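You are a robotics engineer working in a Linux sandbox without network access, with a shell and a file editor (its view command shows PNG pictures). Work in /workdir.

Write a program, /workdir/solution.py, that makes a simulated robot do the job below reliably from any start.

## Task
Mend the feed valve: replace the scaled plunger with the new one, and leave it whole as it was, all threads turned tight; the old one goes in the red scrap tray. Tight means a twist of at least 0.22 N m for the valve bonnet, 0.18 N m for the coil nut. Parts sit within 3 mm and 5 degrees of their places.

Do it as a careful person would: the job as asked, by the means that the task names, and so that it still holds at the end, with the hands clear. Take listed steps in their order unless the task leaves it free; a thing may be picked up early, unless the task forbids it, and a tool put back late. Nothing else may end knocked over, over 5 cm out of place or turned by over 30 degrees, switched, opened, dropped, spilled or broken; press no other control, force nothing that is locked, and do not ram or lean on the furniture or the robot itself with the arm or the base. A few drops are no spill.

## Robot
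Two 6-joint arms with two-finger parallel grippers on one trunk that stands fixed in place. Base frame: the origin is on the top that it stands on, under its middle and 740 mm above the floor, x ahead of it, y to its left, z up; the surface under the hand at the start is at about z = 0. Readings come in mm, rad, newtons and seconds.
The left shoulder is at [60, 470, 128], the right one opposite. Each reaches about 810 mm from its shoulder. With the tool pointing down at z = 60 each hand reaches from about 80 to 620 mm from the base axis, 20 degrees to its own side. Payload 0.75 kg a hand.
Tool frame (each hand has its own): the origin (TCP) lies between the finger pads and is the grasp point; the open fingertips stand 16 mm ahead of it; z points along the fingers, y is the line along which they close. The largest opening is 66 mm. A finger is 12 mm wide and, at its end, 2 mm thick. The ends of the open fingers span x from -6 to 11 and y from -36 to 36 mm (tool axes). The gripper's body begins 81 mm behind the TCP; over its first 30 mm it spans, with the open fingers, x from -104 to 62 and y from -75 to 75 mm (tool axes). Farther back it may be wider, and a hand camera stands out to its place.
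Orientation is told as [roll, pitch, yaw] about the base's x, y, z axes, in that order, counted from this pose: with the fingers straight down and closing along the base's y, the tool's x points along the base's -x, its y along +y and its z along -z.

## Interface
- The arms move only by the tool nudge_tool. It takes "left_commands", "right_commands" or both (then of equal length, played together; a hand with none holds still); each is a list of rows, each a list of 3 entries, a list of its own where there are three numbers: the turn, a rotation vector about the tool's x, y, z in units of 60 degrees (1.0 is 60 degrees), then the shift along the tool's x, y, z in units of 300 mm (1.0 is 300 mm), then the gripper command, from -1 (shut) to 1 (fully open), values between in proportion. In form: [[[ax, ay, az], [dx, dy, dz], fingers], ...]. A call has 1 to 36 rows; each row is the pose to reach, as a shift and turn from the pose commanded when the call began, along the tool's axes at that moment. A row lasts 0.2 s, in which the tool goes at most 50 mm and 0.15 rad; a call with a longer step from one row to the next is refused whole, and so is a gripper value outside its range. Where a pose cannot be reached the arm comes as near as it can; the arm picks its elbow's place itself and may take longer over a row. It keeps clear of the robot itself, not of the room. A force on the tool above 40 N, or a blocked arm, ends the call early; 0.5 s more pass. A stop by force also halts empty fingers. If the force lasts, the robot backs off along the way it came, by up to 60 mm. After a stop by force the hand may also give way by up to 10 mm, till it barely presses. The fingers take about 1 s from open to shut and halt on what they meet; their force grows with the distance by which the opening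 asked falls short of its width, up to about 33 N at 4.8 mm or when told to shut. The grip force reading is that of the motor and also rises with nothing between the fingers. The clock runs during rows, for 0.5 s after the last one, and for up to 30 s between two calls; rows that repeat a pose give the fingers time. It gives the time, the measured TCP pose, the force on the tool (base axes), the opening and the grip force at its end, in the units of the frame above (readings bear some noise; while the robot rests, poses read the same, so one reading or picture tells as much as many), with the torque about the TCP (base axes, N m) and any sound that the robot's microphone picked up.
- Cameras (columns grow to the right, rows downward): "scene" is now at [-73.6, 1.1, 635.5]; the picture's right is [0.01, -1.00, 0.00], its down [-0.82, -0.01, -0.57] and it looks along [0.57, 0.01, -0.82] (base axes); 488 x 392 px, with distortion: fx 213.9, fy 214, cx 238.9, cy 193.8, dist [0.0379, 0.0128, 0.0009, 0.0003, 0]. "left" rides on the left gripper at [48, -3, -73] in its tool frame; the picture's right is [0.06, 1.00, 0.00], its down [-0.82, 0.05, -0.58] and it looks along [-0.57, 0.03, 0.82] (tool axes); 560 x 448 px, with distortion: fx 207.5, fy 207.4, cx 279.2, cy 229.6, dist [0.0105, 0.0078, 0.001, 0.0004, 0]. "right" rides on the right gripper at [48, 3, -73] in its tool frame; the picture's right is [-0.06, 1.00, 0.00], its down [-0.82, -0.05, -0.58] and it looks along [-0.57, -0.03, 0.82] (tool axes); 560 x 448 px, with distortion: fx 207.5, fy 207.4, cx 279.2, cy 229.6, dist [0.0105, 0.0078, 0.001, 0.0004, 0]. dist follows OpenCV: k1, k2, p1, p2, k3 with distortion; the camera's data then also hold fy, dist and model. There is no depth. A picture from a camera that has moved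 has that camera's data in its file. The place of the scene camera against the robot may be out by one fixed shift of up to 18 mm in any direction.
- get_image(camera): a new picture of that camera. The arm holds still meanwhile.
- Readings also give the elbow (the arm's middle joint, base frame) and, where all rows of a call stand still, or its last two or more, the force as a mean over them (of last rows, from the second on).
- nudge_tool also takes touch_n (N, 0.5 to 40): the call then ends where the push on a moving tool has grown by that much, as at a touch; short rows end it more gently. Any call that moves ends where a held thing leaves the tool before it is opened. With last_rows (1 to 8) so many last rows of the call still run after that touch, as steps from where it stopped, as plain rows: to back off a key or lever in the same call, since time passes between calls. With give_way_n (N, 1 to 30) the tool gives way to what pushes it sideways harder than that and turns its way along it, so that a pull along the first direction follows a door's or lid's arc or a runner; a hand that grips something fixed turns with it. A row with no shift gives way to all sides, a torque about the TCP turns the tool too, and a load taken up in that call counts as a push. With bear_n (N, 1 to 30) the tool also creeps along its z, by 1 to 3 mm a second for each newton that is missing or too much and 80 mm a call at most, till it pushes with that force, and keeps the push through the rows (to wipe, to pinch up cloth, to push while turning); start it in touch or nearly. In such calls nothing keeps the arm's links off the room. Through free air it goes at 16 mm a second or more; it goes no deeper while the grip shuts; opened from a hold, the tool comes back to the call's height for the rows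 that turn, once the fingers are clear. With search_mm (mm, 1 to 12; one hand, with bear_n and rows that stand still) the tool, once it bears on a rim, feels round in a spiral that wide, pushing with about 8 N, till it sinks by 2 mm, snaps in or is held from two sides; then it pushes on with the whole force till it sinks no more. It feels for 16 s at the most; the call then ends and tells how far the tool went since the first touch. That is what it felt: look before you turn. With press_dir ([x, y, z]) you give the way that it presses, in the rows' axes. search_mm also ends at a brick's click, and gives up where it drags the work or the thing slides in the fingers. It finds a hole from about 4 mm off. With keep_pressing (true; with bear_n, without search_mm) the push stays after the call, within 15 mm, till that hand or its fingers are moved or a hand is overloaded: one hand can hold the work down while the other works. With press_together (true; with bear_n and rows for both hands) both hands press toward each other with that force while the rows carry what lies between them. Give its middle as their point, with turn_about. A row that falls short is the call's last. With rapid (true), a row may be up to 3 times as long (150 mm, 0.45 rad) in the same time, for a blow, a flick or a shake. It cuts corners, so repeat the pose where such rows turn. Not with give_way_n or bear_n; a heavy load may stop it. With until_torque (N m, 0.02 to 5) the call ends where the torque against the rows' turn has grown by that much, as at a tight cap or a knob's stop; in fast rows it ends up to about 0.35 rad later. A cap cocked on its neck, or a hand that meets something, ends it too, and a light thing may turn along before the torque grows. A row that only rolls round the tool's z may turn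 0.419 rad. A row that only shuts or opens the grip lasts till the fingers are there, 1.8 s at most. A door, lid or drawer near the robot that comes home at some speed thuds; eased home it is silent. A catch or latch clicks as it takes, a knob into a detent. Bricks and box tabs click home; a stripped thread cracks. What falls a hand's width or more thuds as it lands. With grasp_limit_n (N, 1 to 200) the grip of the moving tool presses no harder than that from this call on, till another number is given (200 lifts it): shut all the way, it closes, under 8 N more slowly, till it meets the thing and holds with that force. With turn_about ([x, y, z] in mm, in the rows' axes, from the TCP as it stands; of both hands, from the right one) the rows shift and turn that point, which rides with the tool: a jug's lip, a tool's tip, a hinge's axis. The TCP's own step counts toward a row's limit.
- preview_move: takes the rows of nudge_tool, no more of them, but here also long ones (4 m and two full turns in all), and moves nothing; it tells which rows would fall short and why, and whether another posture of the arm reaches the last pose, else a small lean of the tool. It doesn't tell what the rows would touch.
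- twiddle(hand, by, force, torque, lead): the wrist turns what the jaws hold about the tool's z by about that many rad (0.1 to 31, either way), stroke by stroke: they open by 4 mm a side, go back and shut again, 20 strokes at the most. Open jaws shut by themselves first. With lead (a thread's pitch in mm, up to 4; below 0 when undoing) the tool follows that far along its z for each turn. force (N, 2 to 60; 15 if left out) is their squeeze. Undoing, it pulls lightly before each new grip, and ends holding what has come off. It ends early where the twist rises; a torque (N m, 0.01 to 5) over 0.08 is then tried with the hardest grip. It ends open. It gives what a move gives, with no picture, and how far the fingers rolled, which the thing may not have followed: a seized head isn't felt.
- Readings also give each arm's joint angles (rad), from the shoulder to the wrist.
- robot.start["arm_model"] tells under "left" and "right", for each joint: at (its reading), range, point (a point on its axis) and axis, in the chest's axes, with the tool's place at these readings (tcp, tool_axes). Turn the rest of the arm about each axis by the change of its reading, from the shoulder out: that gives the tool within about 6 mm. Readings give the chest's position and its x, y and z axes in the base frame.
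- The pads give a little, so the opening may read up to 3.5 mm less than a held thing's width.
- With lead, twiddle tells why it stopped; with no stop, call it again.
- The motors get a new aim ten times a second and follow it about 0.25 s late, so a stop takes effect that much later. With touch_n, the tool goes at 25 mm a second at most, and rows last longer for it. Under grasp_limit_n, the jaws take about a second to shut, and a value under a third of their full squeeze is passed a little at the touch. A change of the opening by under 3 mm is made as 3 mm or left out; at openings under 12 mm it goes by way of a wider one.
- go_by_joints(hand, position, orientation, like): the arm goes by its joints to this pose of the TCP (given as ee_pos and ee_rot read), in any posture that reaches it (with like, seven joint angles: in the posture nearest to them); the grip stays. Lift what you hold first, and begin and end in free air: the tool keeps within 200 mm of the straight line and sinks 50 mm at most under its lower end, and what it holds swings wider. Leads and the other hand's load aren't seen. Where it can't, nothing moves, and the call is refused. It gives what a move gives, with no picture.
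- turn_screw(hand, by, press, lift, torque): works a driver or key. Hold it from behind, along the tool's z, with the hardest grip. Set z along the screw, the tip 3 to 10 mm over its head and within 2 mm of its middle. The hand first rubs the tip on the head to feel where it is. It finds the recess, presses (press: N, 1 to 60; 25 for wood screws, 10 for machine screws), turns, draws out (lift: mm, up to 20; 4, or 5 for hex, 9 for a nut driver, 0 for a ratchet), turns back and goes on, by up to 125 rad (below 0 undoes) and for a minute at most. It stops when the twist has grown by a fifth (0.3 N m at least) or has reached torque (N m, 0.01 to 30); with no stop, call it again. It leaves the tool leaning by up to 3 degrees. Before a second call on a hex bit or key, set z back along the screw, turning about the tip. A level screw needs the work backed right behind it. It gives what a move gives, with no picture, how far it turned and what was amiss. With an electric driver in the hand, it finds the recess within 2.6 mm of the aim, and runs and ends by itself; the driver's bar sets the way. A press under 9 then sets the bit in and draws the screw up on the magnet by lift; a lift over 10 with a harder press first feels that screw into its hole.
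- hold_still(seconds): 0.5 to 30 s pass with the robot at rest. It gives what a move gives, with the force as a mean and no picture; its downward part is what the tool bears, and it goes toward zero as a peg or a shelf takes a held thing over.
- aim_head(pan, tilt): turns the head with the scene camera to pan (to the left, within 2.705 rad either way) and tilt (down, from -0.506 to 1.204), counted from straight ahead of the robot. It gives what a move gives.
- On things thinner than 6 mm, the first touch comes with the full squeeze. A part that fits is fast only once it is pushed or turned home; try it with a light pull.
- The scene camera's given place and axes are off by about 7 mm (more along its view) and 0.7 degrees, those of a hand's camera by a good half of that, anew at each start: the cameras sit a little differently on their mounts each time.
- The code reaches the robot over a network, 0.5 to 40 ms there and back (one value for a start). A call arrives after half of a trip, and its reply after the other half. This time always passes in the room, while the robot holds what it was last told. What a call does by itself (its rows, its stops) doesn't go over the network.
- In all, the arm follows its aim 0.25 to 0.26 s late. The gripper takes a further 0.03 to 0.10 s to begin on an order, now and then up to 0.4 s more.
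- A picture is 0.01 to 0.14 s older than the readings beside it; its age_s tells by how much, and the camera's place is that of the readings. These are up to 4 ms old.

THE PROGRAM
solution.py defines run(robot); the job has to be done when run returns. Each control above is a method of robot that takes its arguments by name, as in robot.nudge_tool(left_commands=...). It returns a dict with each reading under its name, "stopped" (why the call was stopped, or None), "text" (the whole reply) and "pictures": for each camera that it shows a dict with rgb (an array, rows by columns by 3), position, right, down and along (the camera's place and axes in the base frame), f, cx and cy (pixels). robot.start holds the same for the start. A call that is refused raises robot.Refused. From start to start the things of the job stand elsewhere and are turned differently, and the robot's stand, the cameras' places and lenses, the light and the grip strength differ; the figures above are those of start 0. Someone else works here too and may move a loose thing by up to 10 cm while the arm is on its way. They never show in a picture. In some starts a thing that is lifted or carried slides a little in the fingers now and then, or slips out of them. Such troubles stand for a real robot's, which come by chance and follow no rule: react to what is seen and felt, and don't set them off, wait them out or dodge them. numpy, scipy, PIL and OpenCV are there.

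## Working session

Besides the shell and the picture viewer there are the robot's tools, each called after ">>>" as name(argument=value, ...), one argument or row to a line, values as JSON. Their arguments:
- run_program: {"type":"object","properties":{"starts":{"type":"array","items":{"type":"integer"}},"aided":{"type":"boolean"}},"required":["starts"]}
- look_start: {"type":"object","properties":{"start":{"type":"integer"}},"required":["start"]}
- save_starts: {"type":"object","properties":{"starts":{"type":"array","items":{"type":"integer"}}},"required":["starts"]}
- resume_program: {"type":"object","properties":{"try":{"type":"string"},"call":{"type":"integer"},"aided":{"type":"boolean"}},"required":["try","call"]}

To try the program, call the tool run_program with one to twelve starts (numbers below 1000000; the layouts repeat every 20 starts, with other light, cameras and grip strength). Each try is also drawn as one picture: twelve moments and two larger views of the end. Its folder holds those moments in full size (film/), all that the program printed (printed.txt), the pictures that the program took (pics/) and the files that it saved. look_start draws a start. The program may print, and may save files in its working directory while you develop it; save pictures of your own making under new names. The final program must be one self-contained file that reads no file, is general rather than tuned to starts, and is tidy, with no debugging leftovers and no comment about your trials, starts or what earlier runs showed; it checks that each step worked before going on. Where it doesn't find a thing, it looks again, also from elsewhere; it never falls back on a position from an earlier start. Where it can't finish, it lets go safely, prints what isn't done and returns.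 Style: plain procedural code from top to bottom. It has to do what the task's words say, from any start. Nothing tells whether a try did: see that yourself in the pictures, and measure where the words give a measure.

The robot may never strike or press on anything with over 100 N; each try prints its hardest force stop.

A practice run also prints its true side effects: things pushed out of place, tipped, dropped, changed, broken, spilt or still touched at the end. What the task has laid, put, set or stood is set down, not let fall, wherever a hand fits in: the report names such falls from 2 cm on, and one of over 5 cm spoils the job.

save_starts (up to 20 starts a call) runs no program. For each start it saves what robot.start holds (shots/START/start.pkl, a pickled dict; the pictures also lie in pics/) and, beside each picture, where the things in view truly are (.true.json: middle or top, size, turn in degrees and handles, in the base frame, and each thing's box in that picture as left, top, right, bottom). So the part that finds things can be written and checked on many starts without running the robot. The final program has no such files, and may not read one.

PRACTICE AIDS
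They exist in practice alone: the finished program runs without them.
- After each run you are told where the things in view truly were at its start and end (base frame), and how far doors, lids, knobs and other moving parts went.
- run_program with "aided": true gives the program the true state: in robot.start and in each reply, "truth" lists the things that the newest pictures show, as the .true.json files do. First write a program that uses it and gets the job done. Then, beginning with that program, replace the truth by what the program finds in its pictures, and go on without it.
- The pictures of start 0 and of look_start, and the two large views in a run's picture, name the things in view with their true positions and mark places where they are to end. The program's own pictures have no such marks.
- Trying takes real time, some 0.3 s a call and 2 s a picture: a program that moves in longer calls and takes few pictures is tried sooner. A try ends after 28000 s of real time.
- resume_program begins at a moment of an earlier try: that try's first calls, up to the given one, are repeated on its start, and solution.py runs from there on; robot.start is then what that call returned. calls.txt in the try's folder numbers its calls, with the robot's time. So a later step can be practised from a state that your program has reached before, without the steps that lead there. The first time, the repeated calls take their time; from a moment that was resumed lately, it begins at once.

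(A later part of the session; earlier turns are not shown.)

```bash
cd /workdir && cat src/30_vision.py src/40_arm.py
```

```text
# ---------------------------------------------------------------- pictures

def prepare(picture):
    """Add brightness and two colour differences, in which edges are sought."""
    cam = dict(picture)
    x = 20 * np.sqrt(cv2.GaussianBlur(cam["rgb"].astype(np.float32), (0, 0), 0.6) + 8)
    cam["tones"] = np.dstack([x.mean(2), 1.6 * (x[..., 0] - x[..., 1]), 1.3 * (x[..., 1] - x[..., 2])])
    cam["size"] = np.array(cam["rgb"].shape[1::-1])
    return cam


def given_pose(cam):
    axes = np.array([cam["right"], cam["down"], cam["along"]]).T
    return frame(cam["position"], Rotation.from_matrix(axes).as_matrix())


def project(cam, P):
    z = np.maximum(P[..., 2], 1.0)
    x, y = P[..., 0] / z, P[..., 1] / z
    r2 = np.minimum(x * x + y * y, 4)
    k1, k2, p1, p2, k3 = cam["dist"]
    g = 1 + r2 * (k1 + r2 * (k2 + r2 * k3))
    return np.stack([(x * g + 2 * p1 * x * y + p2 * (r2 + 2 * x * x)) * cam["f"] + cam["cx"],
                     (y * g + p1 * (r2 + 2 * y * y) + 2 * p2 * x * y) * cam["fy"] + cam["cy"]], -1)


def entry(solid, eye, rays):
    """How far along each ray from the eye it enters the solid (inf: it misses)."""
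    slope = rays @ solid["nrm"].T
    slope[np.abs(slope) < 1e-9] = 1e-9
    t = (solid["off"] - 0.05 - solid["nrm"] @ eye) / slope
    first = np.where(slope < 0, t, -np.inf).max(1)
    last = np.where(slope > 0, t, np.inf).min(1)
    return np.where((first < last) & (last > 0), first, np.inf)


def outline(cam, shape, M, others=()):
    """Edge points of a shape at pose M (camera frame) that nothing hides.

    Columns: point, direction along the edge, outward direction, solid."""
    eye = inv(M)[:3, 3]
    found = []
    for i, solid in enumerate(shape):
        E = solid["E"]
        a = ((eye - E[:, :3]) * E[:, 6:9]).sum(1)
        b = ((eye - E[:, :3]) * E[:, 9:12]).sum(1)
        rim = a * b < 0
        k = np.nonzero(rim | ((a > 0) & (b > 0) & (E[:, 13] > 0)))[0]
        out = E[k, 6:9] * np.where(rim, abs(b), 1)[k, None] + E[k, 9:12] * np.where(rim, abs(a), 1)[k, None]
        out /= norm(out, axis=1)[:, None]
        found.append(np.c_[E[k, :3] + out * E[k, 12:13], E[k, 3:6], out, np.full(len(k), i), k, rim[k], E[k, 14]])
    O = np.vstack(found)
    P = apply(M, O[:, :3])
    uv = project(cam, P)
    inside = (P[:, 2] > 15) & ((uv > 5) & (uv < cam["size"] - 6)).all(1)
    O, P = O[inside], P[inside]
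    seen = np.ones(len(O), bool)
    limit = 1 - 0.4 / norm(P, axis=1)
    for solids, pose in [(shape, M), *others]:
        back = inv(pose)
        rays = P @ back[:3, :3].T
        for i, solid in enumerate(solids):
            hidden = entry(solid, back[:3, 3], rays) < limit
            seen &= ~(hidden & (O[:, 9] != i)) if pose is M else ~hidden
    return O[seen]


def across(cam, M, O):
    """Pixels of edge points, and unit vectors across their edges (outward)."""
    P = apply(M, O[:, :3])
    uv = project(cam, P)
    t = project(cam, P + 0.3 * O[:, 3:6] @ M[:3, :3].T) - uv
    n = t[:, ::-1] * (-1, 1) / (norm(t, axis=1)[:, None] + 1e-9)
    out = project(cam, P + 0.3 * O[:, 6:9] @ M[:3, :3].T) - uv
    return uv, n * np.where((out * n).sum(1) < 0, -1, 1)[:, None]


def match_edges(cam, M, O, reach):
    """For each edge point the picture's edge within about `reach` pixels, and its weight."""
    uv, n = across(cam, M, O)
    half = math.ceil(2.5 * reach) + 1.5
    s = np.arange(-half, half + 0.1, 0.5)
    profile = 0
    for k in (-1, 0, 1):
        g = (uv[:, None] + s[None, :, None] * n[:, None] + k * (n[:, ::-1] * (1, -1))[:, None]).astype(np.float32)
        profile += cv2.remap(cam["tones"], g[..., 0], g[..., 1], cv2.INTER_CUBIC,
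                             borderMode=cv2.BORDER_REPLICATE) / 3
    m, s = norm(profile[:, 2:] - profile[:, :-2], axis=2), s[1:-1]
    peak = (m[:, 1:-1] >= m[:, :-2]) & (m[:, 1:-1] > m[:, 2:])
    merit = np.sqrt(m[:, 1:-1]) * peak * np.exp(-0.5 * (s[1:-1] / (1.3 * reach)) ** 2)
    i, k = np.arange(len(O)), merit.argmax(1) + 1
    a, b, c = m[i, k - 1], m[i, k], m[i, k + 1]
    weight = np.clip((b - 3) / 9, 0, 1) * peak.any(1)
    shift = np.where(weight > 0, s[k] + 0.25 * (a - c) / np.minimum(a - 2 * b + c, -1e-6), 0)
    return uv + shift[:, None] * n, n, weight


def edge_maps(cam):
    """Edge strength of the picture for eight directions."""
    if "maps" not in cam:
        tones = cv2.GaussianBlur(cam["tones"], (0, 0), 0.8)
        gx, gy = cv2.Sobel(tones, -1, 1, 0) / 8, cv2.Sobel(tones, -1, 0, 1) / 8
        total = np.sqrt((gx * gx + gy * gy).sum(2)) + 1e-3
        maps = []
        for a in np.arange(8) * math.pi / 8:
            m = np.minimum(total / 10, 1) * (norm(gx * math.cos(a) + gy * math.sin(a), axis=2) / total) ** 6
            m = cv2.GaussianBlur(cv2.dilate(m, np.ones((3, 3))), (0, 0), 1.2)
            maps.append(m - 0.7 * cv2.blur(m, (21, 21)))
        cam["maps"] = np.array(maps)
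    return cam["maps"]


def likeliest(cam, M, O, poses, count, apart=4.0):
    """Of many poses near M, the few distinct ones whose edges best lie on the picture's."""
    O = O[::max(1, len(O) // 160)]
    maps = edge_maps(cam)
    n = across(cam, M, O)[1]
    way = np.round(np.arctan2(n[:, 1], n[:, 0]) / (math.pi / 8)).astype(int) % 8
    scores, marks = [], []
    for k in range(0, len(poses), 400):
        some = poses[k:k + 400]
        uv = project(cam, O[:, :3] @ some[:, :3, :3].transpose(0, 2, 1) + some[:, None, :3, 3])
        u = np.clip(np.round(uv).astype(int), 0, cam["size"] - 1)
        scores.append((maps[way, u[..., 1], u[..., 0]] * (abs(u - uv) < 1).all(2)).mean(1))
        marks.append(uv[:, ::max(1, len(O) // 8)])
    scores, marks = np.concatenate(scores), np.concatenate(marks)
    best = []
    for _ in range(count):
        i = scores.argmax()
        best.append(poses[i])
        scores[norm(marks - marks[i], axis=2).mean(1) < apart] = -9
    return best


def grid(x=(0,), y=(0,), z=(0,), rx=(0,), ry=(0,), rz=(0,)):
    """All small moves with these shifts (mm) and turns (degrees)."""
    g = np.array(np.meshgrid(x, y, z, rx, ry, rz), float).reshape(6, -1).T
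    moves = np.tile(np.eye(4), (len(g), 1, 1))
    moves[:, :3, 3] = g[:, :3]
    moves[:, :3, :3] = Rotation.from_rotvec(np.radians(g[:, 3:])).as_matrix()
    return moves


def spread(half, step):
    return np.arange(-round(half / step), round(half / step) + 1) * step


# ---------------------------------------------------------------- arm model
# The joint readings are off by some degrees, so each arm carries a vector of
# errors that every picture of its camera refines.

JOINTS = [0, 1, 3, 4, 5, 6]
BASE, OFFSET, SAG, PLAY, MOUNT = slice(0, 6), slice(6, 12), slice(12, 18), slice(18, 24), slice(24, 30)
DEGREE = math.pi / 180
PLAY_SIGMA = np.array([0.1, 0.1, 0.15, 0.2, 0.2, 0.3]) * DEGREE
ERROR_SIGMA = np.r_[15, 15, 1, 0.002, 0.002, 0.02,
                    np.array([2, 1, 1.5, 3.5, 2, 3.5]) * DEGREE,
                    np.array([0.01, 0.7, 1.5, 1.5, 1.5, 0.01]) * DEGREE,
                    PLAY_SIGMA, 3, 3, 3, np.full(3, 0.3 * DEGREE)]

ARMS = {}
THINGS = {}
NOW = {}


def read_pose(reply, hand):
    R = Rotation.from_euler("xyz", reply[hand + "_ee_rot"]).as_matrix()
    return frame(reply[hand + "_ee_pos"], R @ DOWN)


def note(reply):
    NOW["reply"] = reply
    for hand, arm in ARMS.items():
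        arm["q"] = np.array(reply[hand + "_joint angles"])[JOINTS] * arm["signs"]
        arm["width"] = reply[hand + "_grip_width"]
    return reply


def set_up_arm(start, hand):
    """Take over the arm's model, with the wrist's roll counted about the tool's z."""
    model, chest = start["arm_model"][hand], np.array(start["chest position"])
    axes = np.array(model["axis"])[JOINTS]
    signs = np.r_[np.ones(5), np.sign(axes[5] @ model["tool_axes"][2])]
    ARMS[hand] = dict(
        hand=hand, signs=signs, zero=np.array(model["at"])[JOINTS] * signs,
        axes=axes * (signs / norm(axes, axis=1))[:, None],
        points=np.array(model["point"])[JOINTS] + chest, limits=np.array(model["range"])[JOINTS],
        tool=frame(model["tcp"] + chest, Rotation.from_matrix(np.array(model["tool_axes"]).T).as_matrix()),
        mount=inv(read_pose(start, hand)) @ given_pose(start["pictures"][hand]),
        errors=np.zeros(30), cover=np.diag(ERROR_SIGMA ** 2), lead=np.zeros((2, 6)), grip=1.0, holds=None,
        looked_from=np.zeros(6))


def forward(arm, q):
    """Tool pose and Jacobian of the ideal arm in the base frame."""
    M, axes, points = np.eye(4), [], []
    for axis, point, angle in zip(arm["axes"], arm["points"], q - arm["zero"]):
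        axes.append(M[:3, :3] @ axis)
        points.append(apply(M, point))
        R = rot(axis * angle)
        M = M @ frame(point - R @ point, R)
    M = M @ arm["tool"]
    return M, np.vstack([np.cross(axes, M[:3, 3] - np.array(points)).T, np.array(axes).T])


def gravity_load(arm, q):
    M, J = forward(arm, q)
    return (J[3:].T @ np.cross(M[:3, 2], (0, 0, 100)) - J[2]) / 500


def tool_pose(arm, q=None, errors=None):
    """Where the tool truly is, in the board's frame, at these joint readings."""
    q = arm["q"] if q is None else q
    e = arm["errors"] if errors is None else errors
    true_q = q + e[OFFSET] + e[PLAY] + e[SAG] * gravity_load(arm, q)
    return twist(e[BASE]) @ NOW["base"] @ forward(arm, true_q)[0]


def mount_pose(arm, errors=None):
    return arm["mount"] @ twist((arm["errors"] if errors is None else errors)[MOUNT])


def camera_pose(arm, errors=None):
    return tool_pose(arm, None, errors) @ mount_pose(arm, errors)


def true_jacobian(arm, q):
    J, R = forward(arm, q + arm["errors"][OFFSET])[1], NOW["base"][:3, :3]
    return np.vstack([R @ J[:3], R @ J[3:]])


def shoulder(arm):
    return apply(twist(arm["errors"][BASE]) @ NOW["base"], arm["points"][1])


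def reaching(arm, p):
    """The direction from the shoulder to a point, and the least lean of the tool that reaches it with ease."""
    d = np.asarray(p, float) - shoulder(arm)
    lean = 0.0
    while lean < 1.2 and math.hypot(norm(d[:2]) - 200 * math.sin(lean), d[2] + 200 * math.cos(lean)) > 572:
        lean += 0.02
    return math.atan2(d[1], d[0]), lean


def hovering(arm, p, yaw=0.0):
    """A tool pose at this point, as nearly upright as the arm's reach allows."""
    outward, lean = reaching(arm, p)
    return frame(p, pointing(outward, lean) @ rot((0, 0, outward - yaw)))


def joints_for(arm, goal, q):
    """Joint readings at which the tool is truly at the goal, or None."""
    low, high = arm["limits"].T + np.outer((1, -1), (0.03, 0.03, 0.12, 0.03, 0.03, 0.03))
    for _ in range(40):
        M = tool_pose(arm, q)
        miss = np.r_[goal[:3, 3] - M[:3, 3], 200 * rotvec(goal[:3, :3] @ M[:3, :3].T)]
        if abs(miss).max() < 0.02:
            return q
        J = true_jacobian(arm, q) * np.array([[1], [1], [1], [200], [200], [200]])
        step = np.linalg.solve(J.T @ J + 4 * np.eye(6), J.T @ miss)
        q = np.clip(q + step * min(1, 0.4 / abs(step).max()), low, high)
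    return None
```

```bash
cd /workdir && cat src/50_look.py src/55_find.py src/60_move.py
```

```text
# ---------------------------------------------------------------- looking
# THINGS holds each thing's pose: in the board's frame or, while a hand holds
# it, in that hand's tool frame. One fit moves the arm's errors and the things'
# poses together until the shapes' edges lie on the picture's.

FIXED = (1e-3,) * 3 + (1e-5,) * 3
IN_NEST = (0.25, 0.25, 1e-3, 1e-5, 1e-5, 0.004)
ON_VALVE = (0.3, 0.3, 0.3, 0.002, 0.002, 0.02)
ON_AXIS = (0.4, 0.4, 3, 0.002, 0.002, 0.05)
IN_BORE = (0.4, 0.4, 0.3, 0.02, 0.02, 0.01)
STANDING = (3, 3, 0.05, 1e-4, 1e-4, 0.1)
JUST_TAKEN = (1, 0.5, 0.7, 0.005, 0.01, 0.02)
IN_HAND = (0.3, 0.3, 2, 0.003, 0.008, 0.01)


def add_thing(name, pose, freedom, shape=None):
    THINGS[name] = dict(shape=SHAPES[shape or name], pose=pose, freedom=freedom, hand=None)


def place_of(name):
    thing = THINGS[name]
    return tool_pose(ARMS[thing["hand"]]) @ thing["pose"] if thing["hand"] else thing["pose"]


def view_of(arm, errors, poses):
    """Shapes and their poses in the arm's camera."""
    to_camera, from_tool = inv(camera_pose(arm, errors)), inv(mount_pose(arm, errors))
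    view = {name: (THINGS[name]["shape"], (from_tool if THINGS[name]["hand"] else to_camera) @ pose)
            for name, pose in poses.items()}
    view["fingers"] = (NOW["fingers"], from_tool)
    view["tips"] = (NOW["tips"], from_tool)
    return view


def poses_for(arm):
    return {name: thing["pose"] for name, thing in THINGS.items() if thing["hand"] in (None, arm["hand"])}


def outline_in(cam, view, name):
    others = [view[other] for other in view if other not in (name, "tips")] if name != "tips" else []
    return outline(cam, *view[name], others)


def pivot_of(name):
    """The point that a thing tips about: between the fingers, or at its foot."""
    return frame((0, 0, PARTS[name]["grip" if THINGS[name]["hand"] else "bottom"] if name in PARTS else 0))


def fit(arm, cam, names, reaches, errors=None, poses=None):
    """Fit the named things and the arm's errors to one picture, from an optional first guess."""
    errors = arm["errors"] if errors is None else errors
    poses = {**poses_for(arm), **(poses or {})}
    loose = [name for name in names if name in THINGS]
    pivots = {name: pivot_of(name) for name in loose}
    anchors = {name: inv(poses[name] @ pivots[name]) for name in loose}
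    prior = np.zeros((30 + 6 * len(loose),) * 2)
    prior[:30, :30] = inv(arm["cover"])
    prior[30:, 30:] = np.diag(np.array([THINGS[name]["freedom"] for name in loose], float).ravel() ** -2)
    steps = np.diag(ERROR_SIGMA / 100)
    here, mounted = inv(camera_pose(arm, errors)), inv(mount_pose(arm, errors))
    by_arm = np.array([untwist(here @ camera_pose(arm, errors + s)) / s.sum() for s in steps]).T
    by_mount = np.array([untwist(mounted @ mount_pose(arm, errors + s)) / s.sum() for s in steps]).T
    for turn, reach in enumerate(reaches):
        view = view_of(arm, errors, poses)
        if turn % 2 == 0:
            outlines = {name: outline_in(cam, view, name) for name in names}
            outlines = {name: O for name, O in outlines.items() if len(O) > 5}
        matches = {name: match_edges(cam, view[name][1], O, reach) for name, O in outlines.items()}
        for _ in range(3):
            view = view_of(arm, errors, poses)
            moved = np.concatenate([errors - arm["errors"]]
                                   + [untwist(anchors[name] @ poses[name] @ pivots[name]) for name in loose])
            H, slope, quality, misses = prior.copy(), prior @ moved, dict.fromkeys(names, 0.0), {}
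            for name, (target, n, weight) in matches.items():
                X, M = outlines[name][:, :3], view[name][1]
                P = apply(M, X)
                slack = np.maximum(1, 125 / P[:, 2])
                miss = ((project(cam, P) - target) * n).sum(1) / slack
                g = np.c_[n, -(n * P[:, :2]).sum(1) / P[:, 2]] * (cam["f"] / P[:, 2] / slack)[:, None]
                J = np.zeros((len(X), len(H)))
                rides = name == "tips" or THINGS[name]["hand"]
                J[:, :30] = -np.c_[g, np.cross(P, g)] @ (by_mount if rides else by_arm)
                if name in loose:
                    k = 30 + 6 * loose.index(name)
                    J[:, k:k + 6] = np.c_[g @ M[:3, :3], np.cross(X - pivots[name][:3, 3], g @ M[:3, :3])]
                w = weight / (1 + (miss / (0.45 * reach)) ** 2) ** 2
                H += (J.T * w) @ J
                slope += (J.T * w) @ miss
                quality[name] = float((weight * (abs(miss) < 0.8)).mean())
                misses[name] = miss
            step = -np.linalg.solve(H, slope)
            errors = errors + step[:30]
            for k, name in enumerate(loose):
                poses[name] = poses[name] @ pivots[name] @ twist(step[30 + 6 * k:36 + 6 * k]) @ inv(pivots[name])
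    return dict(errors=errors, poses=poses, cover=inv(H)[:30, :30], quality=quality,
                count={name: len(outlines.get(name, ())) for name in names},
                outlines=outlines, matches=matches, misses=misses)


def accept(arm, result, names=None):
    arm["errors"], arm["cover"] = result["errors"], result["cover"]
    for name in result["quality"] if names is None else names:
        if name in THINGS:
            THINGS[name]["pose"] = result["poses"][name]


def snap(robot, arm):
    """Take a picture. The joints' play is no longer known where they have moved."""
    cam = prepare(robot.get_image(camera=arm["hand"])["pictures"][arm["hand"]])
    keep = np.ones(30)
    keep[PLAY] = 0.9 * np.exp(-abs(arm["q"] - arm["looked_from"]) / 0.15)
    arm["errors"] = arm["errors"] * keep
    arm["cover"] = arm["cover"] * np.outer(keep, keep) + np.diag((1 - keep ** 2) * ERROR_SIGMA ** 2)
    arm["looked_from"] = arm["q"]
    NOW["fingers"], NOW["tips"] = finger_shape(arm["width"], whole=True), finger_shape(arm["width"])
    return cam


def errors_for(arm, camera):
    """The likeliest errors of the arm that put its camera at this pose."""
    errors = arm["errors"]
    for _ in range(3):
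        here = inv(camera_pose(arm, errors))
        J = np.array([untwist(here @ camera_pose(arm, errors + s)) / s.sum() for s in np.diag(ERROR_SIGMA / 100)]).T
        gain = arm["cover"] @ J.T @ inv(J @ arm["cover"] @ J.T + np.diag([25] * 3 + [1e-7] * 3))
        errors = errors + gain @ untwist(here @ camera)
    return errors


def landmarks():
    return [name for name, thing in THINGS.items() if thing["freedom"] in (FIXED, IN_NEST, ON_VALVE)]


def fixtures(arm):
    """The landmarks, where the camera is near enough to the valve to see them well."""
    return landmarks() if norm(tool_pose(arm)[:2, 3]) < 260 else ["board"]


def overall(result):
    counts = result["count"]
    return sum(result["quality"][n] * counts[n] for n in counts) / max(30, sum(counts.values()))


def take_bearings(arm, cam, wide=False):
    """Find the camera's true pose from the board and the valve. Tells whether that worked."""
    names = landmarks()
    result = fit(arm, cam, names, (3, 2, 1.5, 1))
    if wide or overall(result) < 0.6:
        view = view_of(arm, arm["errors"], poses_for(arm))
        M, edges = view["board"][1], []
        for name in names:
            O, P = outline_in(cam, view, name), THINGS[name]["pose"]
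            edges.append(np.c_[apply(P, O[:, :3]), O[:, 3:6] @ P[:3, :3].T, O[:, 6:9] @ P[:3, :3].T])
        if len(np.vstack(edges)) < 20:
            return False
        half = 13 if wide else 4
        turns = grid(rx=spread(half, 0.8), ry=spread(half, 0.8), rz=spread(0.7 * half, 2))
        for guess in likeliest(cam, M, np.vstack(edges), turns @ M, 5 if wide else 2):
            other = fit(arm, cam, names, (5, 4, 3, 2, 1.5, 1), errors_for(arm, inv(guess)))
            result = max(result, other, key=overall)
    report(arm, cam, result)
    if overall(result) < 0.5:
        return False
    accept(arm, result)
    return True


def find_fingertips(arm, cam):
    """Find how the camera sits on the hand."""
    shape, M = view_of(arm, arm["errors"], {})["tips"]
    results = []
    for guess in likeliest(cam, M, outline(cam, shape, M), M @ grid(*[spread(9, 1)] * 3), 3):
        errors = arm["errors"].copy()
        errors[MOUNT] = untwist(inv(arm["mount"]) @ inv(guess))
        results.append(fit(arm, cam, ["tips"], (3, 2, 1.5, 1), errors))
    result = max(results, key=overall)
    report(arm, cam, result)
    if overall(result) < 0.75:
        return False
    accept(arm, result)
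    return True


def find_board(picture):
    """The board's pose in the base frame from a picture of the scene camera, and how well it fits."""
    cam = prepare(picture)
    to_camera = inv(given_pose(cam))
    shape = [solid for name in ("board", "body", "coil", "washer", "nut") for solid in SHAPES[name]]
    best = None
    M = to_camera @ frame((350, 0, 0))
    O = outline(cam, shape, M)
    rim = O[:, 9] == 0
    O = np.vstack([O[rim][::2], O[~rim][::max(1, (~rim).sum() // 60)]])
    guesses = M @ grid(spread(120, 6), spread(240, 6), rz=spread(12, 3))
    return inv(to_camera) @ likeliest(cam, M, O, guesses, 1)[0]


def report(arm, cam, result):
    pass


# ---------------------------------------------------------------- finding loose things
# The picture is laid onto a level plane over the board, where a part's upper
# face shows as a ring of its colour. The edge fit then confirms and refines it.

CELL = 1.5
PLANE = np.stack(np.meshgrid(spread(260, CELL), spread(500, CELL), indexing="ij"), -1)
ON_BOARD = (abs(PLANE) < (166, 416)).all(2)
BY_VALVE = (abs(PLANE) < (53, 68)).all(2)


def laid_flat(arm, cam, z):
    """Redness, yellowness and brightness over the plane at height z, and where the plane is in view."""
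    if "tints" not in cam:
        x = np.log(cv2.GaussianBlur(cam["rgb"].astype(np.float32), (0, 0), 0.7) + 4)
        cam["tints"] = np.dstack([x[..., 0] - x[..., 1], x[..., 1] - x[..., 2], x[..., :2].mean(2)])
        cam["free"] = free_view(arm, cam)
    P = apply(inv(camera_pose(arm)), np.dstack([PLANE, np.full(PLANE.shape[:2], z)]))
    u, v = project(cam, P).astype(np.float32).transpose(2, 0, 1)
    seen = (cv2.remap(cam["free"], u, v, cv2.INTER_NEAREST) > 0) & (P[..., 2] > 0.5 * norm(P, axis=2))
    return cv2.remap(cam["tints"], u, v, cv2.INTER_LINEAR), seen


def free_view(arm, cam):
    """The part of the picture that the gripper and its load leave free."""
    free = np.full(cam["rgb"].shape[:2], 1, np.uint8)
    from_tool = inv(mount_pose(arm))
    y = arm["width"] / 2 - 1.5
    for b in (-1, 1):
        corners = [(10, b * y, 18), (-3, b * y, 18), (-18, b * y, -62), (30, b * y, -55),
                   (10, b * (y + 8), 18), (22, b * (y + 90), -40), (-18, b * (y + 60), -62)]
        cv2.fillConvexPoly(free, cv2.convexHull(project(cam, apply(from_tool, corners)).astype(np.int32)), 0)
    if arm["holds"]:
        thing = THINGS[arm["holds"]]
        P = apply(from_tool @ thing["pose"], np.vstack([solid["E"][:, :3] for solid in thing["shape"]]))
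        cv2.fillConvexPoly(free, cv2.convexHull(project(cam, P).astype(np.int32)), 0)
    return cv2.erode(free, np.ones((5, 5)))


def colour_map(arm, cam, colour, z):
    """How much each cell of the plane at height z has this colour, judged against the board's wood."""
    if "wood" not in cam:
        tints, seen = laid_flat(arm, cam, BOARD_TOP)
        some = tints[seen & ON_BOARD & (tints[..., 0] > 0.1) & (tints[..., 0] < 0.5)]
        cam["wood"] = np.median(some, 0) if len(some) > 100 else np.array([0.24, 0.42, 4.7])
    tints, seen = laid_flat(arm, cam, z)
    red, yellow, light = (tints - cam["wood"]).transpose(2, 0, 1)

    def above(x, low, high):
        return np.clip((x - low) / (high - low), 0, 1)

    pale = above(-red - yellow, 0.2, 0.42) * above(red, -0.55, -0.4)
    maps = {"brass": above(yellow, 0.12, 0.32) * above(-red, -0.3, -0.18),
            "green": above(-red, 0.42, 0.6),
            "red": above(red, 0.35, 0.6),
            "steel": pale * above(light, -1.3, -0.8),
            "black": pale * above(-light, 0.6, 1.0)}
    maps["other"] = np.max(list(maps.values()), 0)
    return maps[colour].astype(np.float32), seen


def ring_mean(values, seen, inner, outer):
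    """The mean over a ring round each cell, and the share of that ring that is in view."""
    r = np.hypot(*np.meshgrid(*[spread(outer, CELL)] * 2))
    ring = ((r >= inner) & (r <= outer)).astype(np.float32)
    share = cv2.filter2D(seen.astype(np.float32), -1, ring / ring.sum())
    return cv2.filter2D(values * seen, -1, ring / ring.sum()) / np.maximum(share, 0.05), share


def standing(name, x, y, yaw=0.0, floor=BOARD_TOP):
    return upright(x, y, floor - PARTS[name]["bottom"], yaw)


def face_scores(arm, cam, name):
    """For each cell of the board, how much it looks as if the part stood there."""
    scores, shares = 0, []
    for colour, z, inner, outer, weight in MARKS[name]:
        values, seen = colour_map(arm, cam, colour, z - PARTS[name]["bottom"] + BOARD_TOP)
        mean, share = ring_mean(values, seen, inner, outer)
        scores = scores + weight * mean
        shares.append(share)
    return scores * (shares[0] > 0.6) * (ON_BOARD & ~BY_VALVE)


def spot(arm, cam, name, near, radius):
    """Find the part standing on the board within this radius of a point. Tells whether it is there."""
    thing = THINGS[name]
    scores = face_scores(arm, cam, name) * (norm(PLANE - near, axis=2) < radius)
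    for _ in range(4):
        best = np.unravel_index(scores.argmax(), scores.shape)
        if scores[best] < 0.3:
            break
        guess = standing(name, *PLANE[best], yaw_of(thing["pose"]))
        if name == "coil":
            M = inv(camera_pose(arm)) @ guess
            moves = grid(spread(6, 1.5), spread(6, 1.5), rz=spread(45, 3))
            guess = camera_pose(arm) @ likeliest(cam, M, outline(cam, thing["shape"], M), M @ moves, 1)[0]
        result = fit(arm, cam, fixtures(arm) + [name], (3, 2, 1.5, 1, 1), poses={name: guess})
        result["score"] = scores[best]
        report(arm, cam, result)
        if result["quality"][name] > (0.25 if "plunger" in name else 0.5):
            accept(arm, result)
            return True
        scores[norm(PLANE - PLANE[best], axis=2) < 12] = 0
    return False


def spot_tray(arm, cam):
    """Find the tray as a red oblong. Tells whether enough of it is in view."""
    (low, low_seen), (high, high_seen) = (colour_map(arm, cam, "red", z) for z in (TRAY_FLOOR, 38))
    outside = (low < 0.5) & low_seen | (high < 0.5) & high_seen
    votes = (low_seen & high_seen & ~outside).astype(np.float32) - outside
    x, y = np.meshgrid(spread(96, CELL), spread(96, CELL), indexing="ij")
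    best = (0.0, None)
    for yaw in spread(90, 6) * DEGREE:
        c, s = math.cos(yaw), math.sin(yaw)
        floor = (abs(x * c + y * s) < 48) & (abs(y * c - x * s) < 63)
        scores = cv2.filter2D(votes, -1, floor / floor.sum(), borderType=cv2.BORDER_CONSTANT)
        if scores.max() > best[0]:
            best = scores.max(), upright(*PLANE[scores > scores.max() - 0.01].mean(0), 0, yaw)
    if best[0] < 0.6:
        return False
    add_thing("tray", best[1], STANDING)
    return True


def is_bare(arm, cam, xy):
    """Whether the board is seen to be empty round this point."""
    for z in (BOARD_TOP, 55):
        values, seen = colour_map(arm, cam, "other", z)
        near = (norm(PLANE - xy, axis=2) < 38) & seen & ON_BOARD
        if (values[near] > 0.6).sum() * CELL ** 2 > 40:
            return False
    return True


# ---------------------------------------------------------------- moving
# The joints are soft and stick, so each is commanded ahead of its goal, by a
# lead that depends on its load and direction and is corrected as the arm moves.

DROOP = np.array([0, -0.0205, -0.022, 0, 0, 0])
STICK = np.array([0.005, 0.002, 0.004, 0.004, 0.004, 0.007])
STICK_BY_LOAD = np.array([0, 0.010, 0.010, 0, 0, 0])


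class Failed(Exception):
    """The job can't go on."""


class Lost(Exception):
    """A part has slipped out of the fingers."""


def leads(arm, q):
    """How far the commands must run ahead for the joints to move down, rest, move up."""
    load = gravity_load(arm, q)
    half = STICK + STICK_BY_LOAD * abs(load)
    low, high = DROOP * abs(load) + np.outer((-1, 1), half) + arm["lead"]
    return np.array([low, (low + high) / 2, high])


def command(robot, arm, targets, **options):
    """Send the arm through these commanded joint angles, one per row."""
    for k in range(0, len(targets), 36):
        here = inv(arm["sent"])
        rows = []
        for q in targets[k:k + 36]:
            arm["sent"], arm["aim"] = forward(arm, q)[0], q
            step = untwist(here @ arm["sent"])
            rows.append([(step[3:] / (math.pi / 3)).tolist(), (step[:3] / 300).tolist(), arm["grip"]])
        reply = note(robot.nudge_tool(**{arm["hand"] + "_commands": rows}, **options))
        if reply["stopped"]:
            take_command(robot, arm)
        if arm["holds"] and not grips(arm, arm["holds"]):
            raise Lost(arm["holds"])
        if reply["stopped"]:
            return False
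    return True


def grips(arm, name):
    return -5 < arm["width"] - PARTS[name]["width"] < 2.5


def take_command(robot, arm, pose=None):
    """Give the arm an absolute command, so that its aim is known."""
    q = arm["q"] if pose is None else joints_for(arm, pose, arm["q"])
    q = q + leads(arm, q)[1]
    M = forward(arm, q)[0]
    angles = Rotation.from_matrix(M[:3, :3] @ DOWN).as_euler("xyz")
    note(robot.go_by_joints(hand=arm["hand"], position=M[:3, 3].tolist(), orientation=angles.tolist(),
                            like=np.insert(q * arm["signs"], 2, 0.0).tolist()))
    arm["sent"], arm["aim"] = M, q


def follow(robot, arm, path, free=True, **options):
    """Lead the joints along a path of readings. In free air the leads are corrected afterwards."""
    far, way, targets = arm["q"].copy(), np.zeros(6, int), []
    for q in path:
        way = np.where(abs(q - far) > 0.0008, np.sign(q - far), way).astype(int)
        far = np.where((q - far) * way > 0, q, far)
        targets.append(far + leads(arm, far)[way + 1, np.arange(6)])
    if not command(robot, arm, targets, **options):
        return False
    if free:
        short = np.clip(far - arm["q"], -0.01, 0.01) * abs(way)
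        arm["lead"] += 0.2 * short * np.array([np.where(way < 0, 1, 0.3), np.where(way > 0, 1, 0.3)])
    return True


def straight_path(arm, q, goal, pace):
    """Joint readings along a straight line to the goal, easing in and out."""
    start = tool_pose(arm, q)
    shift, turn = goal[:3, 3] - start[:3, 3], rotvec(goal[:3, :3] @ start[:3, :3].T)
    span = max(norm(shift) / pace, norm(turn) / 0.1)
    sizes = np.array([0.4] + [1.0] * math.ceil(span - 1.2) + [0.5, 0.2, 0.1]) if span > 0.15 else np.array([0.8, 0.2])
    path = []
    for u in np.cumsum(sizes) / sizes.sum():
        q = joints_for(arm, frame(start[:3, 3] + u * shift, rot(u * turn) @ start[:3, :3]), q)
        if q is None:
            raise Failed("a pose is out of reach")
        path.append(q)
    return path


def glide(robot, arm, *goals, pace=30.0, free=True, **options):
    path = [arm["q"]]
    for goal in goals:
        path += straight_path(arm, path[-1], goal, pace)
    return follow(robot, arm, path[1:], free, **options)


def settle(robot, arm, goal, within):
    """Correct, with as little motion of the joints as will do, until the tool is at the goal."""
    for _ in range(12):
        M = tool_pose(arm)
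        miss = np.r_[goal[:3, 3] - M[:3, 3], rotvec(goal[:3, :3] @ M[:3, :3].T)]
        weights = np.array([1, 1, 0.6, 40, 40, 25])
        if norm(miss[:3]) > 4 or norm(miss[3:5]) > 0.018 or abs(miss[5]) > 0.05:
            glide(robot, arm, goal)
            continue
        if norm(miss[:2]) < within and abs(miss[2]) < 1.6 * within:
            return
        J = true_jacobian(arm, arm["q"]) * weights[:, None]
        step = np.linalg.solve(J.T @ J + np.diag([40, 60, 60, 50, 25, 5]) ** 2, J.T @ (miss * weights))
        follow(robot, arm, [arm["q"] + step] * 2)


def set_grip(robot, arm, opening, **options):
    arm["grip"] = float(np.clip(opening / 33 - 1, -1, 1))
    rows = [[[0, 0, 0], [0, 0, 0], arm["grip"]]] * 2
    note(robot.nudge_tool(**{arm["hand"] + "_commands": rows}, **options))


def roll_to(robot, arm, angle, step=0.4, **options):
    """Turn the wrist to this joint reading, with the other joints at rest."""
    rest, start = arm["q"] + leads(arm, arm["q"])[1], arm["aim"][5]
    count = max(1, math.ceil(abs(angle - start) / step))
    targets = [np.r_[rest[:5], a] for a in np.linspace(start, angle, count + 1)[1:]]
    return command(robot, arm, targets, **options)


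def face(robot, arm, yaw):
    """Roll the wrist until the tool has this yaw."""
    angle = wrap(arm["q"][5] - wrap(yaw - yaw_of(tool_pose(arm))))
    if abs(angle - arm["q"][5]) > 0.3:
        roll_to(robot, arm, np.clip(angle, -2.9, 2.9))


# ---------------------------------------------------------------- keeping clear

def corners(name, pose=None):
    return apply(THINGS[name]["pose"] if pose is None else pose,
                 np.vstack([solid["E"][::3, :3] for solid in THINGS[name]["shape"]]))


def hand_points(opening):
    """Points on the fingers, the gripper's body and its camera."""
    points = [(x, y, -81) for x in np.linspace(-104, 62, 10) for y in np.linspace(-75, 75, 9)]
    points += [(x, y, -55) for x in (35, 55, 75) for y in (-22, 0, 22)]
    for back in np.linspace(0, 80, 11):
        points += [(x, b * (opening / 2 + y), 16 - back) for x in (-1 - 0.17 * back, 4, 8.6 + 0.22 * back)
                   for y in (0, 2.5 + 0.35 * back) for b in (-1, 1)]
    return np.array(points)


def gap(points, ignore=()):
    """The least distance of these points from the things on the board."""
    least = np.inf
    for name, thing in THINGS.items():
        if name not in ignore and not thing["hand"]:
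            P = apply(inv(thing["pose"]), points)
            for solid in thing["shape"][name == "board":]:
                least = min(least, (P @ solid["nrm"].T - solid["off"]).max(1).min())
    return least


def over_all(arm, pose):
    """This tool pose, raised so far that the hand and its load pass over everything."""
    top = max([100] + [corners(name)[:, 2].max() for name, thing in THINGS.items()
                       if name in PARTS and not thing["hand"]])
    low = apply(pose, hand_points(arm["width"]))[:, 2].min()
    if arm["holds"]:
        low = min(low, corners(arm["holds"], pose @ THINGS[arm["holds"]]["pose"])[:, 2].min() - 4)
    return raised(pose, max(0, top + 13 - low))


def travel(robot, arm, goal):
    """Go up, across and down to the goal."""
    here = tool_pose(arm)
    if norm(goal[:2, 3] - here[:2, 3]) < 8:
        return glide(robot, arm, goal)
    poses = [here, over_all(arm, here), over_all(arm, goal), goal]
    return glide(robot, arm, *[b for a, b in zip(poses, poses[1:]) if norm(untwist(inv(a) @ b)) > 1e-3])


def withdraw(robot, arm):
    """Raise the hand clear of everything and turn its camera to the front."""
    glide(robot, arm, over_all(arm, raised(tool_pose(arm), 5)), pace=12)
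    face(robot, arm, 0.0)
```

```bash
cd /workdir && cat src/70_handle.py
```

```text
# ---------------------------------------------------------------- looking about

def side(arm):
    return 1 if arm["hand"] == "left" else -1


def rest_pose(arm):
    return NOW["base"] @ frame((250, 310 * side(arm), 250), pointing())


def call_in(robot, arm):
    """Send the other arm out of the way."""
    for other in ARMS.values():
        if other is not arm and norm(tool_pose(other)[:3, 3] - rest_pose(other)[:3, 3]) > 40:
            travel(robot, other, rest_pose(other))


def calibrate(robot, arm):
    """Learn the arm's errors from pictures of the valve, taken in four postures."""
    s = side(arm)
    views = [frame((-40, 130 * s, 200), pointing(0, -0.15)), hovering(arm, (-60, 20 * s, 200)),
             frame((-40, 90 * s, 180), pointing(-s, 0.3)), hovering(arm, (-10, 0, 185))]
    good, mounted = 0, False
    for view in views + views[:2]:
        glide(robot, arm, view)
        cam = snap(robot, arm)
        mounted = mounted or find_fingertips(arm, cam)
        good += take_bearings(arm, cam, wide=not good) or take_bearings(arm, cam, wide=True)
        if good >= 4 and mounted:
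            return
    raise Failed(f"the {arm['hand']} hand's camera could not make out the valve")


def lookouts(arm, near):
    """Places from which to look for a thing that was last near this point."""
    offsets = [(10, 0), (70, 60), (70, -60), (-20, 130), (-20, -130), (110, 0), (60, 200), (60, -200)]
    for offset in offsets:
        p = np.r_[np.clip(np.add(near, offset), (-110, -350), (130, 350)), 180]
        if reaching(arm, p)[1] < 0.5 and norm(p[:2] - shoulder(arm)[:2]) > 170:
            yield hovering(arm, p)


def search(robot, arm, name, near):
    """Look from one place after another until the thing is found."""
    for pose in lookouts(arm, near):
        travel(robot, arm, pose)
        cam = snap(robot, arm)
        take_bearings(arm, cam)
        if spot_tray(arm, cam) if name == "tray" else spot(arm, cam, name, near, 300):
            return
    raise Failed(f"the {name} was not found")


def displacements(name):
    """The ways in which a part may be off its supposed pose: slid down in the fingers, shifted or raised."""
    thing = THINGS[name]
    if thing["hand"]:
        return grid(spread(1, 1), z=np.arange(-40, 6, 0.7))
    if thing["freedom"] == STANDING:
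        return grid(spread(12, 1.5), spread(12, 1.5))
    return grid(spread(1, 1), spread(1, 1), np.arange(-9, 30, 1.0))


def support(result, name):
    return result["quality"][name] * result["count"][name]


def examine(arm, cam, name, freedom=None):
    """Fit the part together with the landmarks. Tells whether it is there."""
    thing = THINGS[name]
    usual, thing["freedom"] = thing["freedom"], freedom or thing["freedom"]
    names = [other for other in fixtures(arm) if other != name] + [name]
    result = fit(arm, cam, names, (3, 2, 1.5, 1, 1))
    if result["quality"][name] < 0.8 and result["count"][name]:
        view = view_of(arm, result["errors"], poses_for(arm))
        M = view[name][1]
        for guess in likeliest(cam, M, outline_in(cam, view, name), M @ displacements(name), 3):
            other = fit(arm, cam, names, (2, 1.5, 1, 1), result["errors"], {name: thing["pose"] @ inv(M) @ guess})
            if (support(other, name) > 1.2 * support(result, name) + 3
                    and other["quality"][name] > result["quality"][name] + 0.12):
                result = other
    thing["freedom"] = usual
    report(arm, cam, result)
    if result["quality"][name] < (0.3 if "plunger" in name else 0.5):
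        return False
    accept(arm, result)
    return True


def inspect(robot, arm, name, freedom=None):
    return examine(arm, snap(robot, arm), name, freedom)


# ---------------------------------------------------------------- parts on the board

def grasp_pose(name, R):
    part = PARTS[name]
    return frame(apply(THINGS[name]["pose"], (0, 0, part["grip"])) - R[:, 0] * part["off"], R)


def opening_for(name):
    return min(66, PARTS[name]["width"] + 20)


def grasp_axes(arm, name):
    """Tool axes with which to take an upright part, and with which the hand also reaches the valve."""
    pose = THINGS[name]["pose"]
    outward, lean = reaching(arm, apply(pose, (0, 0, PARTS[name]["grip"] + 55)))
    if name == "coil":
        return pointing(yaw_of(pose), lean)
    if "plunger" in name:
        lean = max(lean, reaching(arm, (0, 0, 155))[1])
    elif THINGS[name]["freedom"] != STANDING:
        return pointing()

    def cost(yaw):
        room = gap(apply(grasp_pose(name, pointing(yaw, lean)), hand_points(opening_for(name))), [name])
        return abs(yaw - (outward if lean else 0)) + max(0, 10 - room)

    return pointing(min(spread(1.5, 0.25), key=cost), lean)


def squared(name, pose):
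    """A part's pose in the tool frame once the pads have centred it and laid it flat against them."""
    grip = frame((0, 0, PARTS[name]["grip"]))
    x, _, z = (pose @ grip)[:3, 3]
    return frame((x, 0, z), rot((0, math.atan2(pose[0, 2], pose[2, 2]), 0))) @ inv(grip)


def take_hold(robot, arm, name):
    """Shut the fingers on the part. Tells whether they have it."""
    set_grip(robot, arm, 0)
    if not grips(arm, name):
        set_grip(robot, arm, opening_for(name))
        return False
    pose = squared(name, inv(tool_pose(arm)) @ THINGS[name]["pose"])
    THINGS[name].update(pose=pose, hand=arm["hand"], freedom=IN_HAND)
    arm["holds"] = name
    inspect(robot, arm, name, JUST_TAKEN)
    return True


def give_up_hold(arm, pose, freedom):
    THINGS[arm["holds"]].update(pose=pose, hand=None, freedom=freedom)
    arm["holds"] = None


def let_go(robot, arm, pose, freedom):
    """Stop pressing and open the fingers. The part then has this pose."""
    name = arm["holds"]
    give_up_hold(arm, pose, freedom)
    take_command(robot, arm)
    set_grip(robot, arm, PARTS[name]["width"] + 14)


def pick_up(robot, arm, name):
    """Take a part that stands on the board, wherever it is by now."""
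    thing = THINGS[name]
    set_grip(robot, arm, opening_for(name))
    for _ in range(6):
        R = grasp_axes(arm, name)
        travel(robot, arm, raised(grasp_pose(name, R), 75 if name == "bonnet" else 55))
        expected = thing["pose"][:2, 3]
        if not spot(arm, snap(robot, arm), name, expected, 130):
            search(robot, arm, name, expected)
            continue
        if norm(thing["pose"][:2, 3] - expected) > 6:
            continue
        R = grasp_axes(arm, name) if name == "coil" else R
        glide(robot, arm, raised(grasp_pose(name, R), 25), grasp_pose(name, R), pace=12)
        if inspect(robot, arm, name):
            settle(robot, arm, grasp_pose(name, R), 0.9)
            if take_hold(robot, arm, name):
                return
    raise Failed(f"the {name} could not be picked up")


def carrying(arm, base, dz=0.0, yaw=None):
    """The tool pose that holds its part upright in this frame, raised by dz. A round part keeps its turn."""
    name = arm["holds"]
    if yaw is None:
        yaw = 0.0 if name == "coil" else yaw_of(place_of(name))
    return base @ upright(0, 0, dz, yaw) @ inv(THINGS[name]["pose"])


def free_places(arm):
    """Places on the board for the held part, the handiest first."""
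    name, home = arm["holds"], shoulder(arm)[:2]
    others = [thing["pose"][:2, 3] for other, thing in THINGS.items()
              if other in PARTS and thing["freedom"] == STANDING]
    cells = [np.array((x, y)) for x in spread(120, 15) for y in spread(375, 15)]
    for xy in sorted(cells, key=lambda xy: norm(xy) + 0.5 * norm(xy - home)):
        if abs(xy[1]) < 125 or not 240 < norm(xy - home) < 530 or any(norm(xy - other) < 85 for other in others):
            continue
        pose = carrying(arm, standing(name, *xy))
        if gap(np.array([[*xy, 18]])) > 48 and gap(apply(pose, hand_points(opening_for(name)))) > 18:
            yield xy


def set_down(robot, arm, xy, floor=BOARD_TOP):
    """Lower the held part until it stands at this point, let go and rise."""
    name = arm["holds"]
    base = standing(name, *xy, floor=floor)
    glide(robot, arm, carrying(arm, base, 15))
    inspect(robot, arm, name)
    glide(robot, arm, carrying(arm, base, -3), pace=4, free=False)
    P = place_of(name)
    x, y = apply(P, (0, 0, PARTS[name]["bottom"]))[:2]
    let_go(robot, arm, standing(name, x, y, yaw_of(P), floor), STANDING)
    glide(robot, arm, raised(tool_pose(arm), 30), pace=12)


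def park(robot, arm):
    """Set the held part on an empty place of the board."""
    name, taken = arm["holds"], []
    for xy in free_places(arm):
        if any(norm(xy - other) < 60 for other in taken):
            continue
        travel(robot, arm, over_all(arm, carrying(arm, standing(name, *xy))))
        if is_bare(arm, snap(robot, arm), xy):
            return set_down(robot, arm, xy)
        taken.append(xy)
        inspect(robot, arm, name)
    raise Failed(f"there is no room on the board for the {name}")


def scrap(robot, arm):
    """Stand the held plunger in the tray."""
    name = arm["holds"]
    for _ in range(4):
        xy = THINGS["tray"]["pose"][:2, 3]
        travel(robot, arm, over_all(arm, carrying(arm, standing(name, *xy, floor=TRAY_FLOOR))))
        if not spot_tray(arm, snap(robot, arm)):
            search(robot, arm, "tray", xy)
            xy = THINGS["tray"]["pose"][:2, 3]
            travel(robot, arm, over_all(arm, carrying(arm, standing(name, *xy, floor=TRAY_FLOOR))))
        if norm(THINGS["tray"]["pose"][:2, 3] - xy) < 15:
            return set_down(robot, arm, xy, TRAY_FLOOR)
    raise Failed("the tray does not stay in its place")
```

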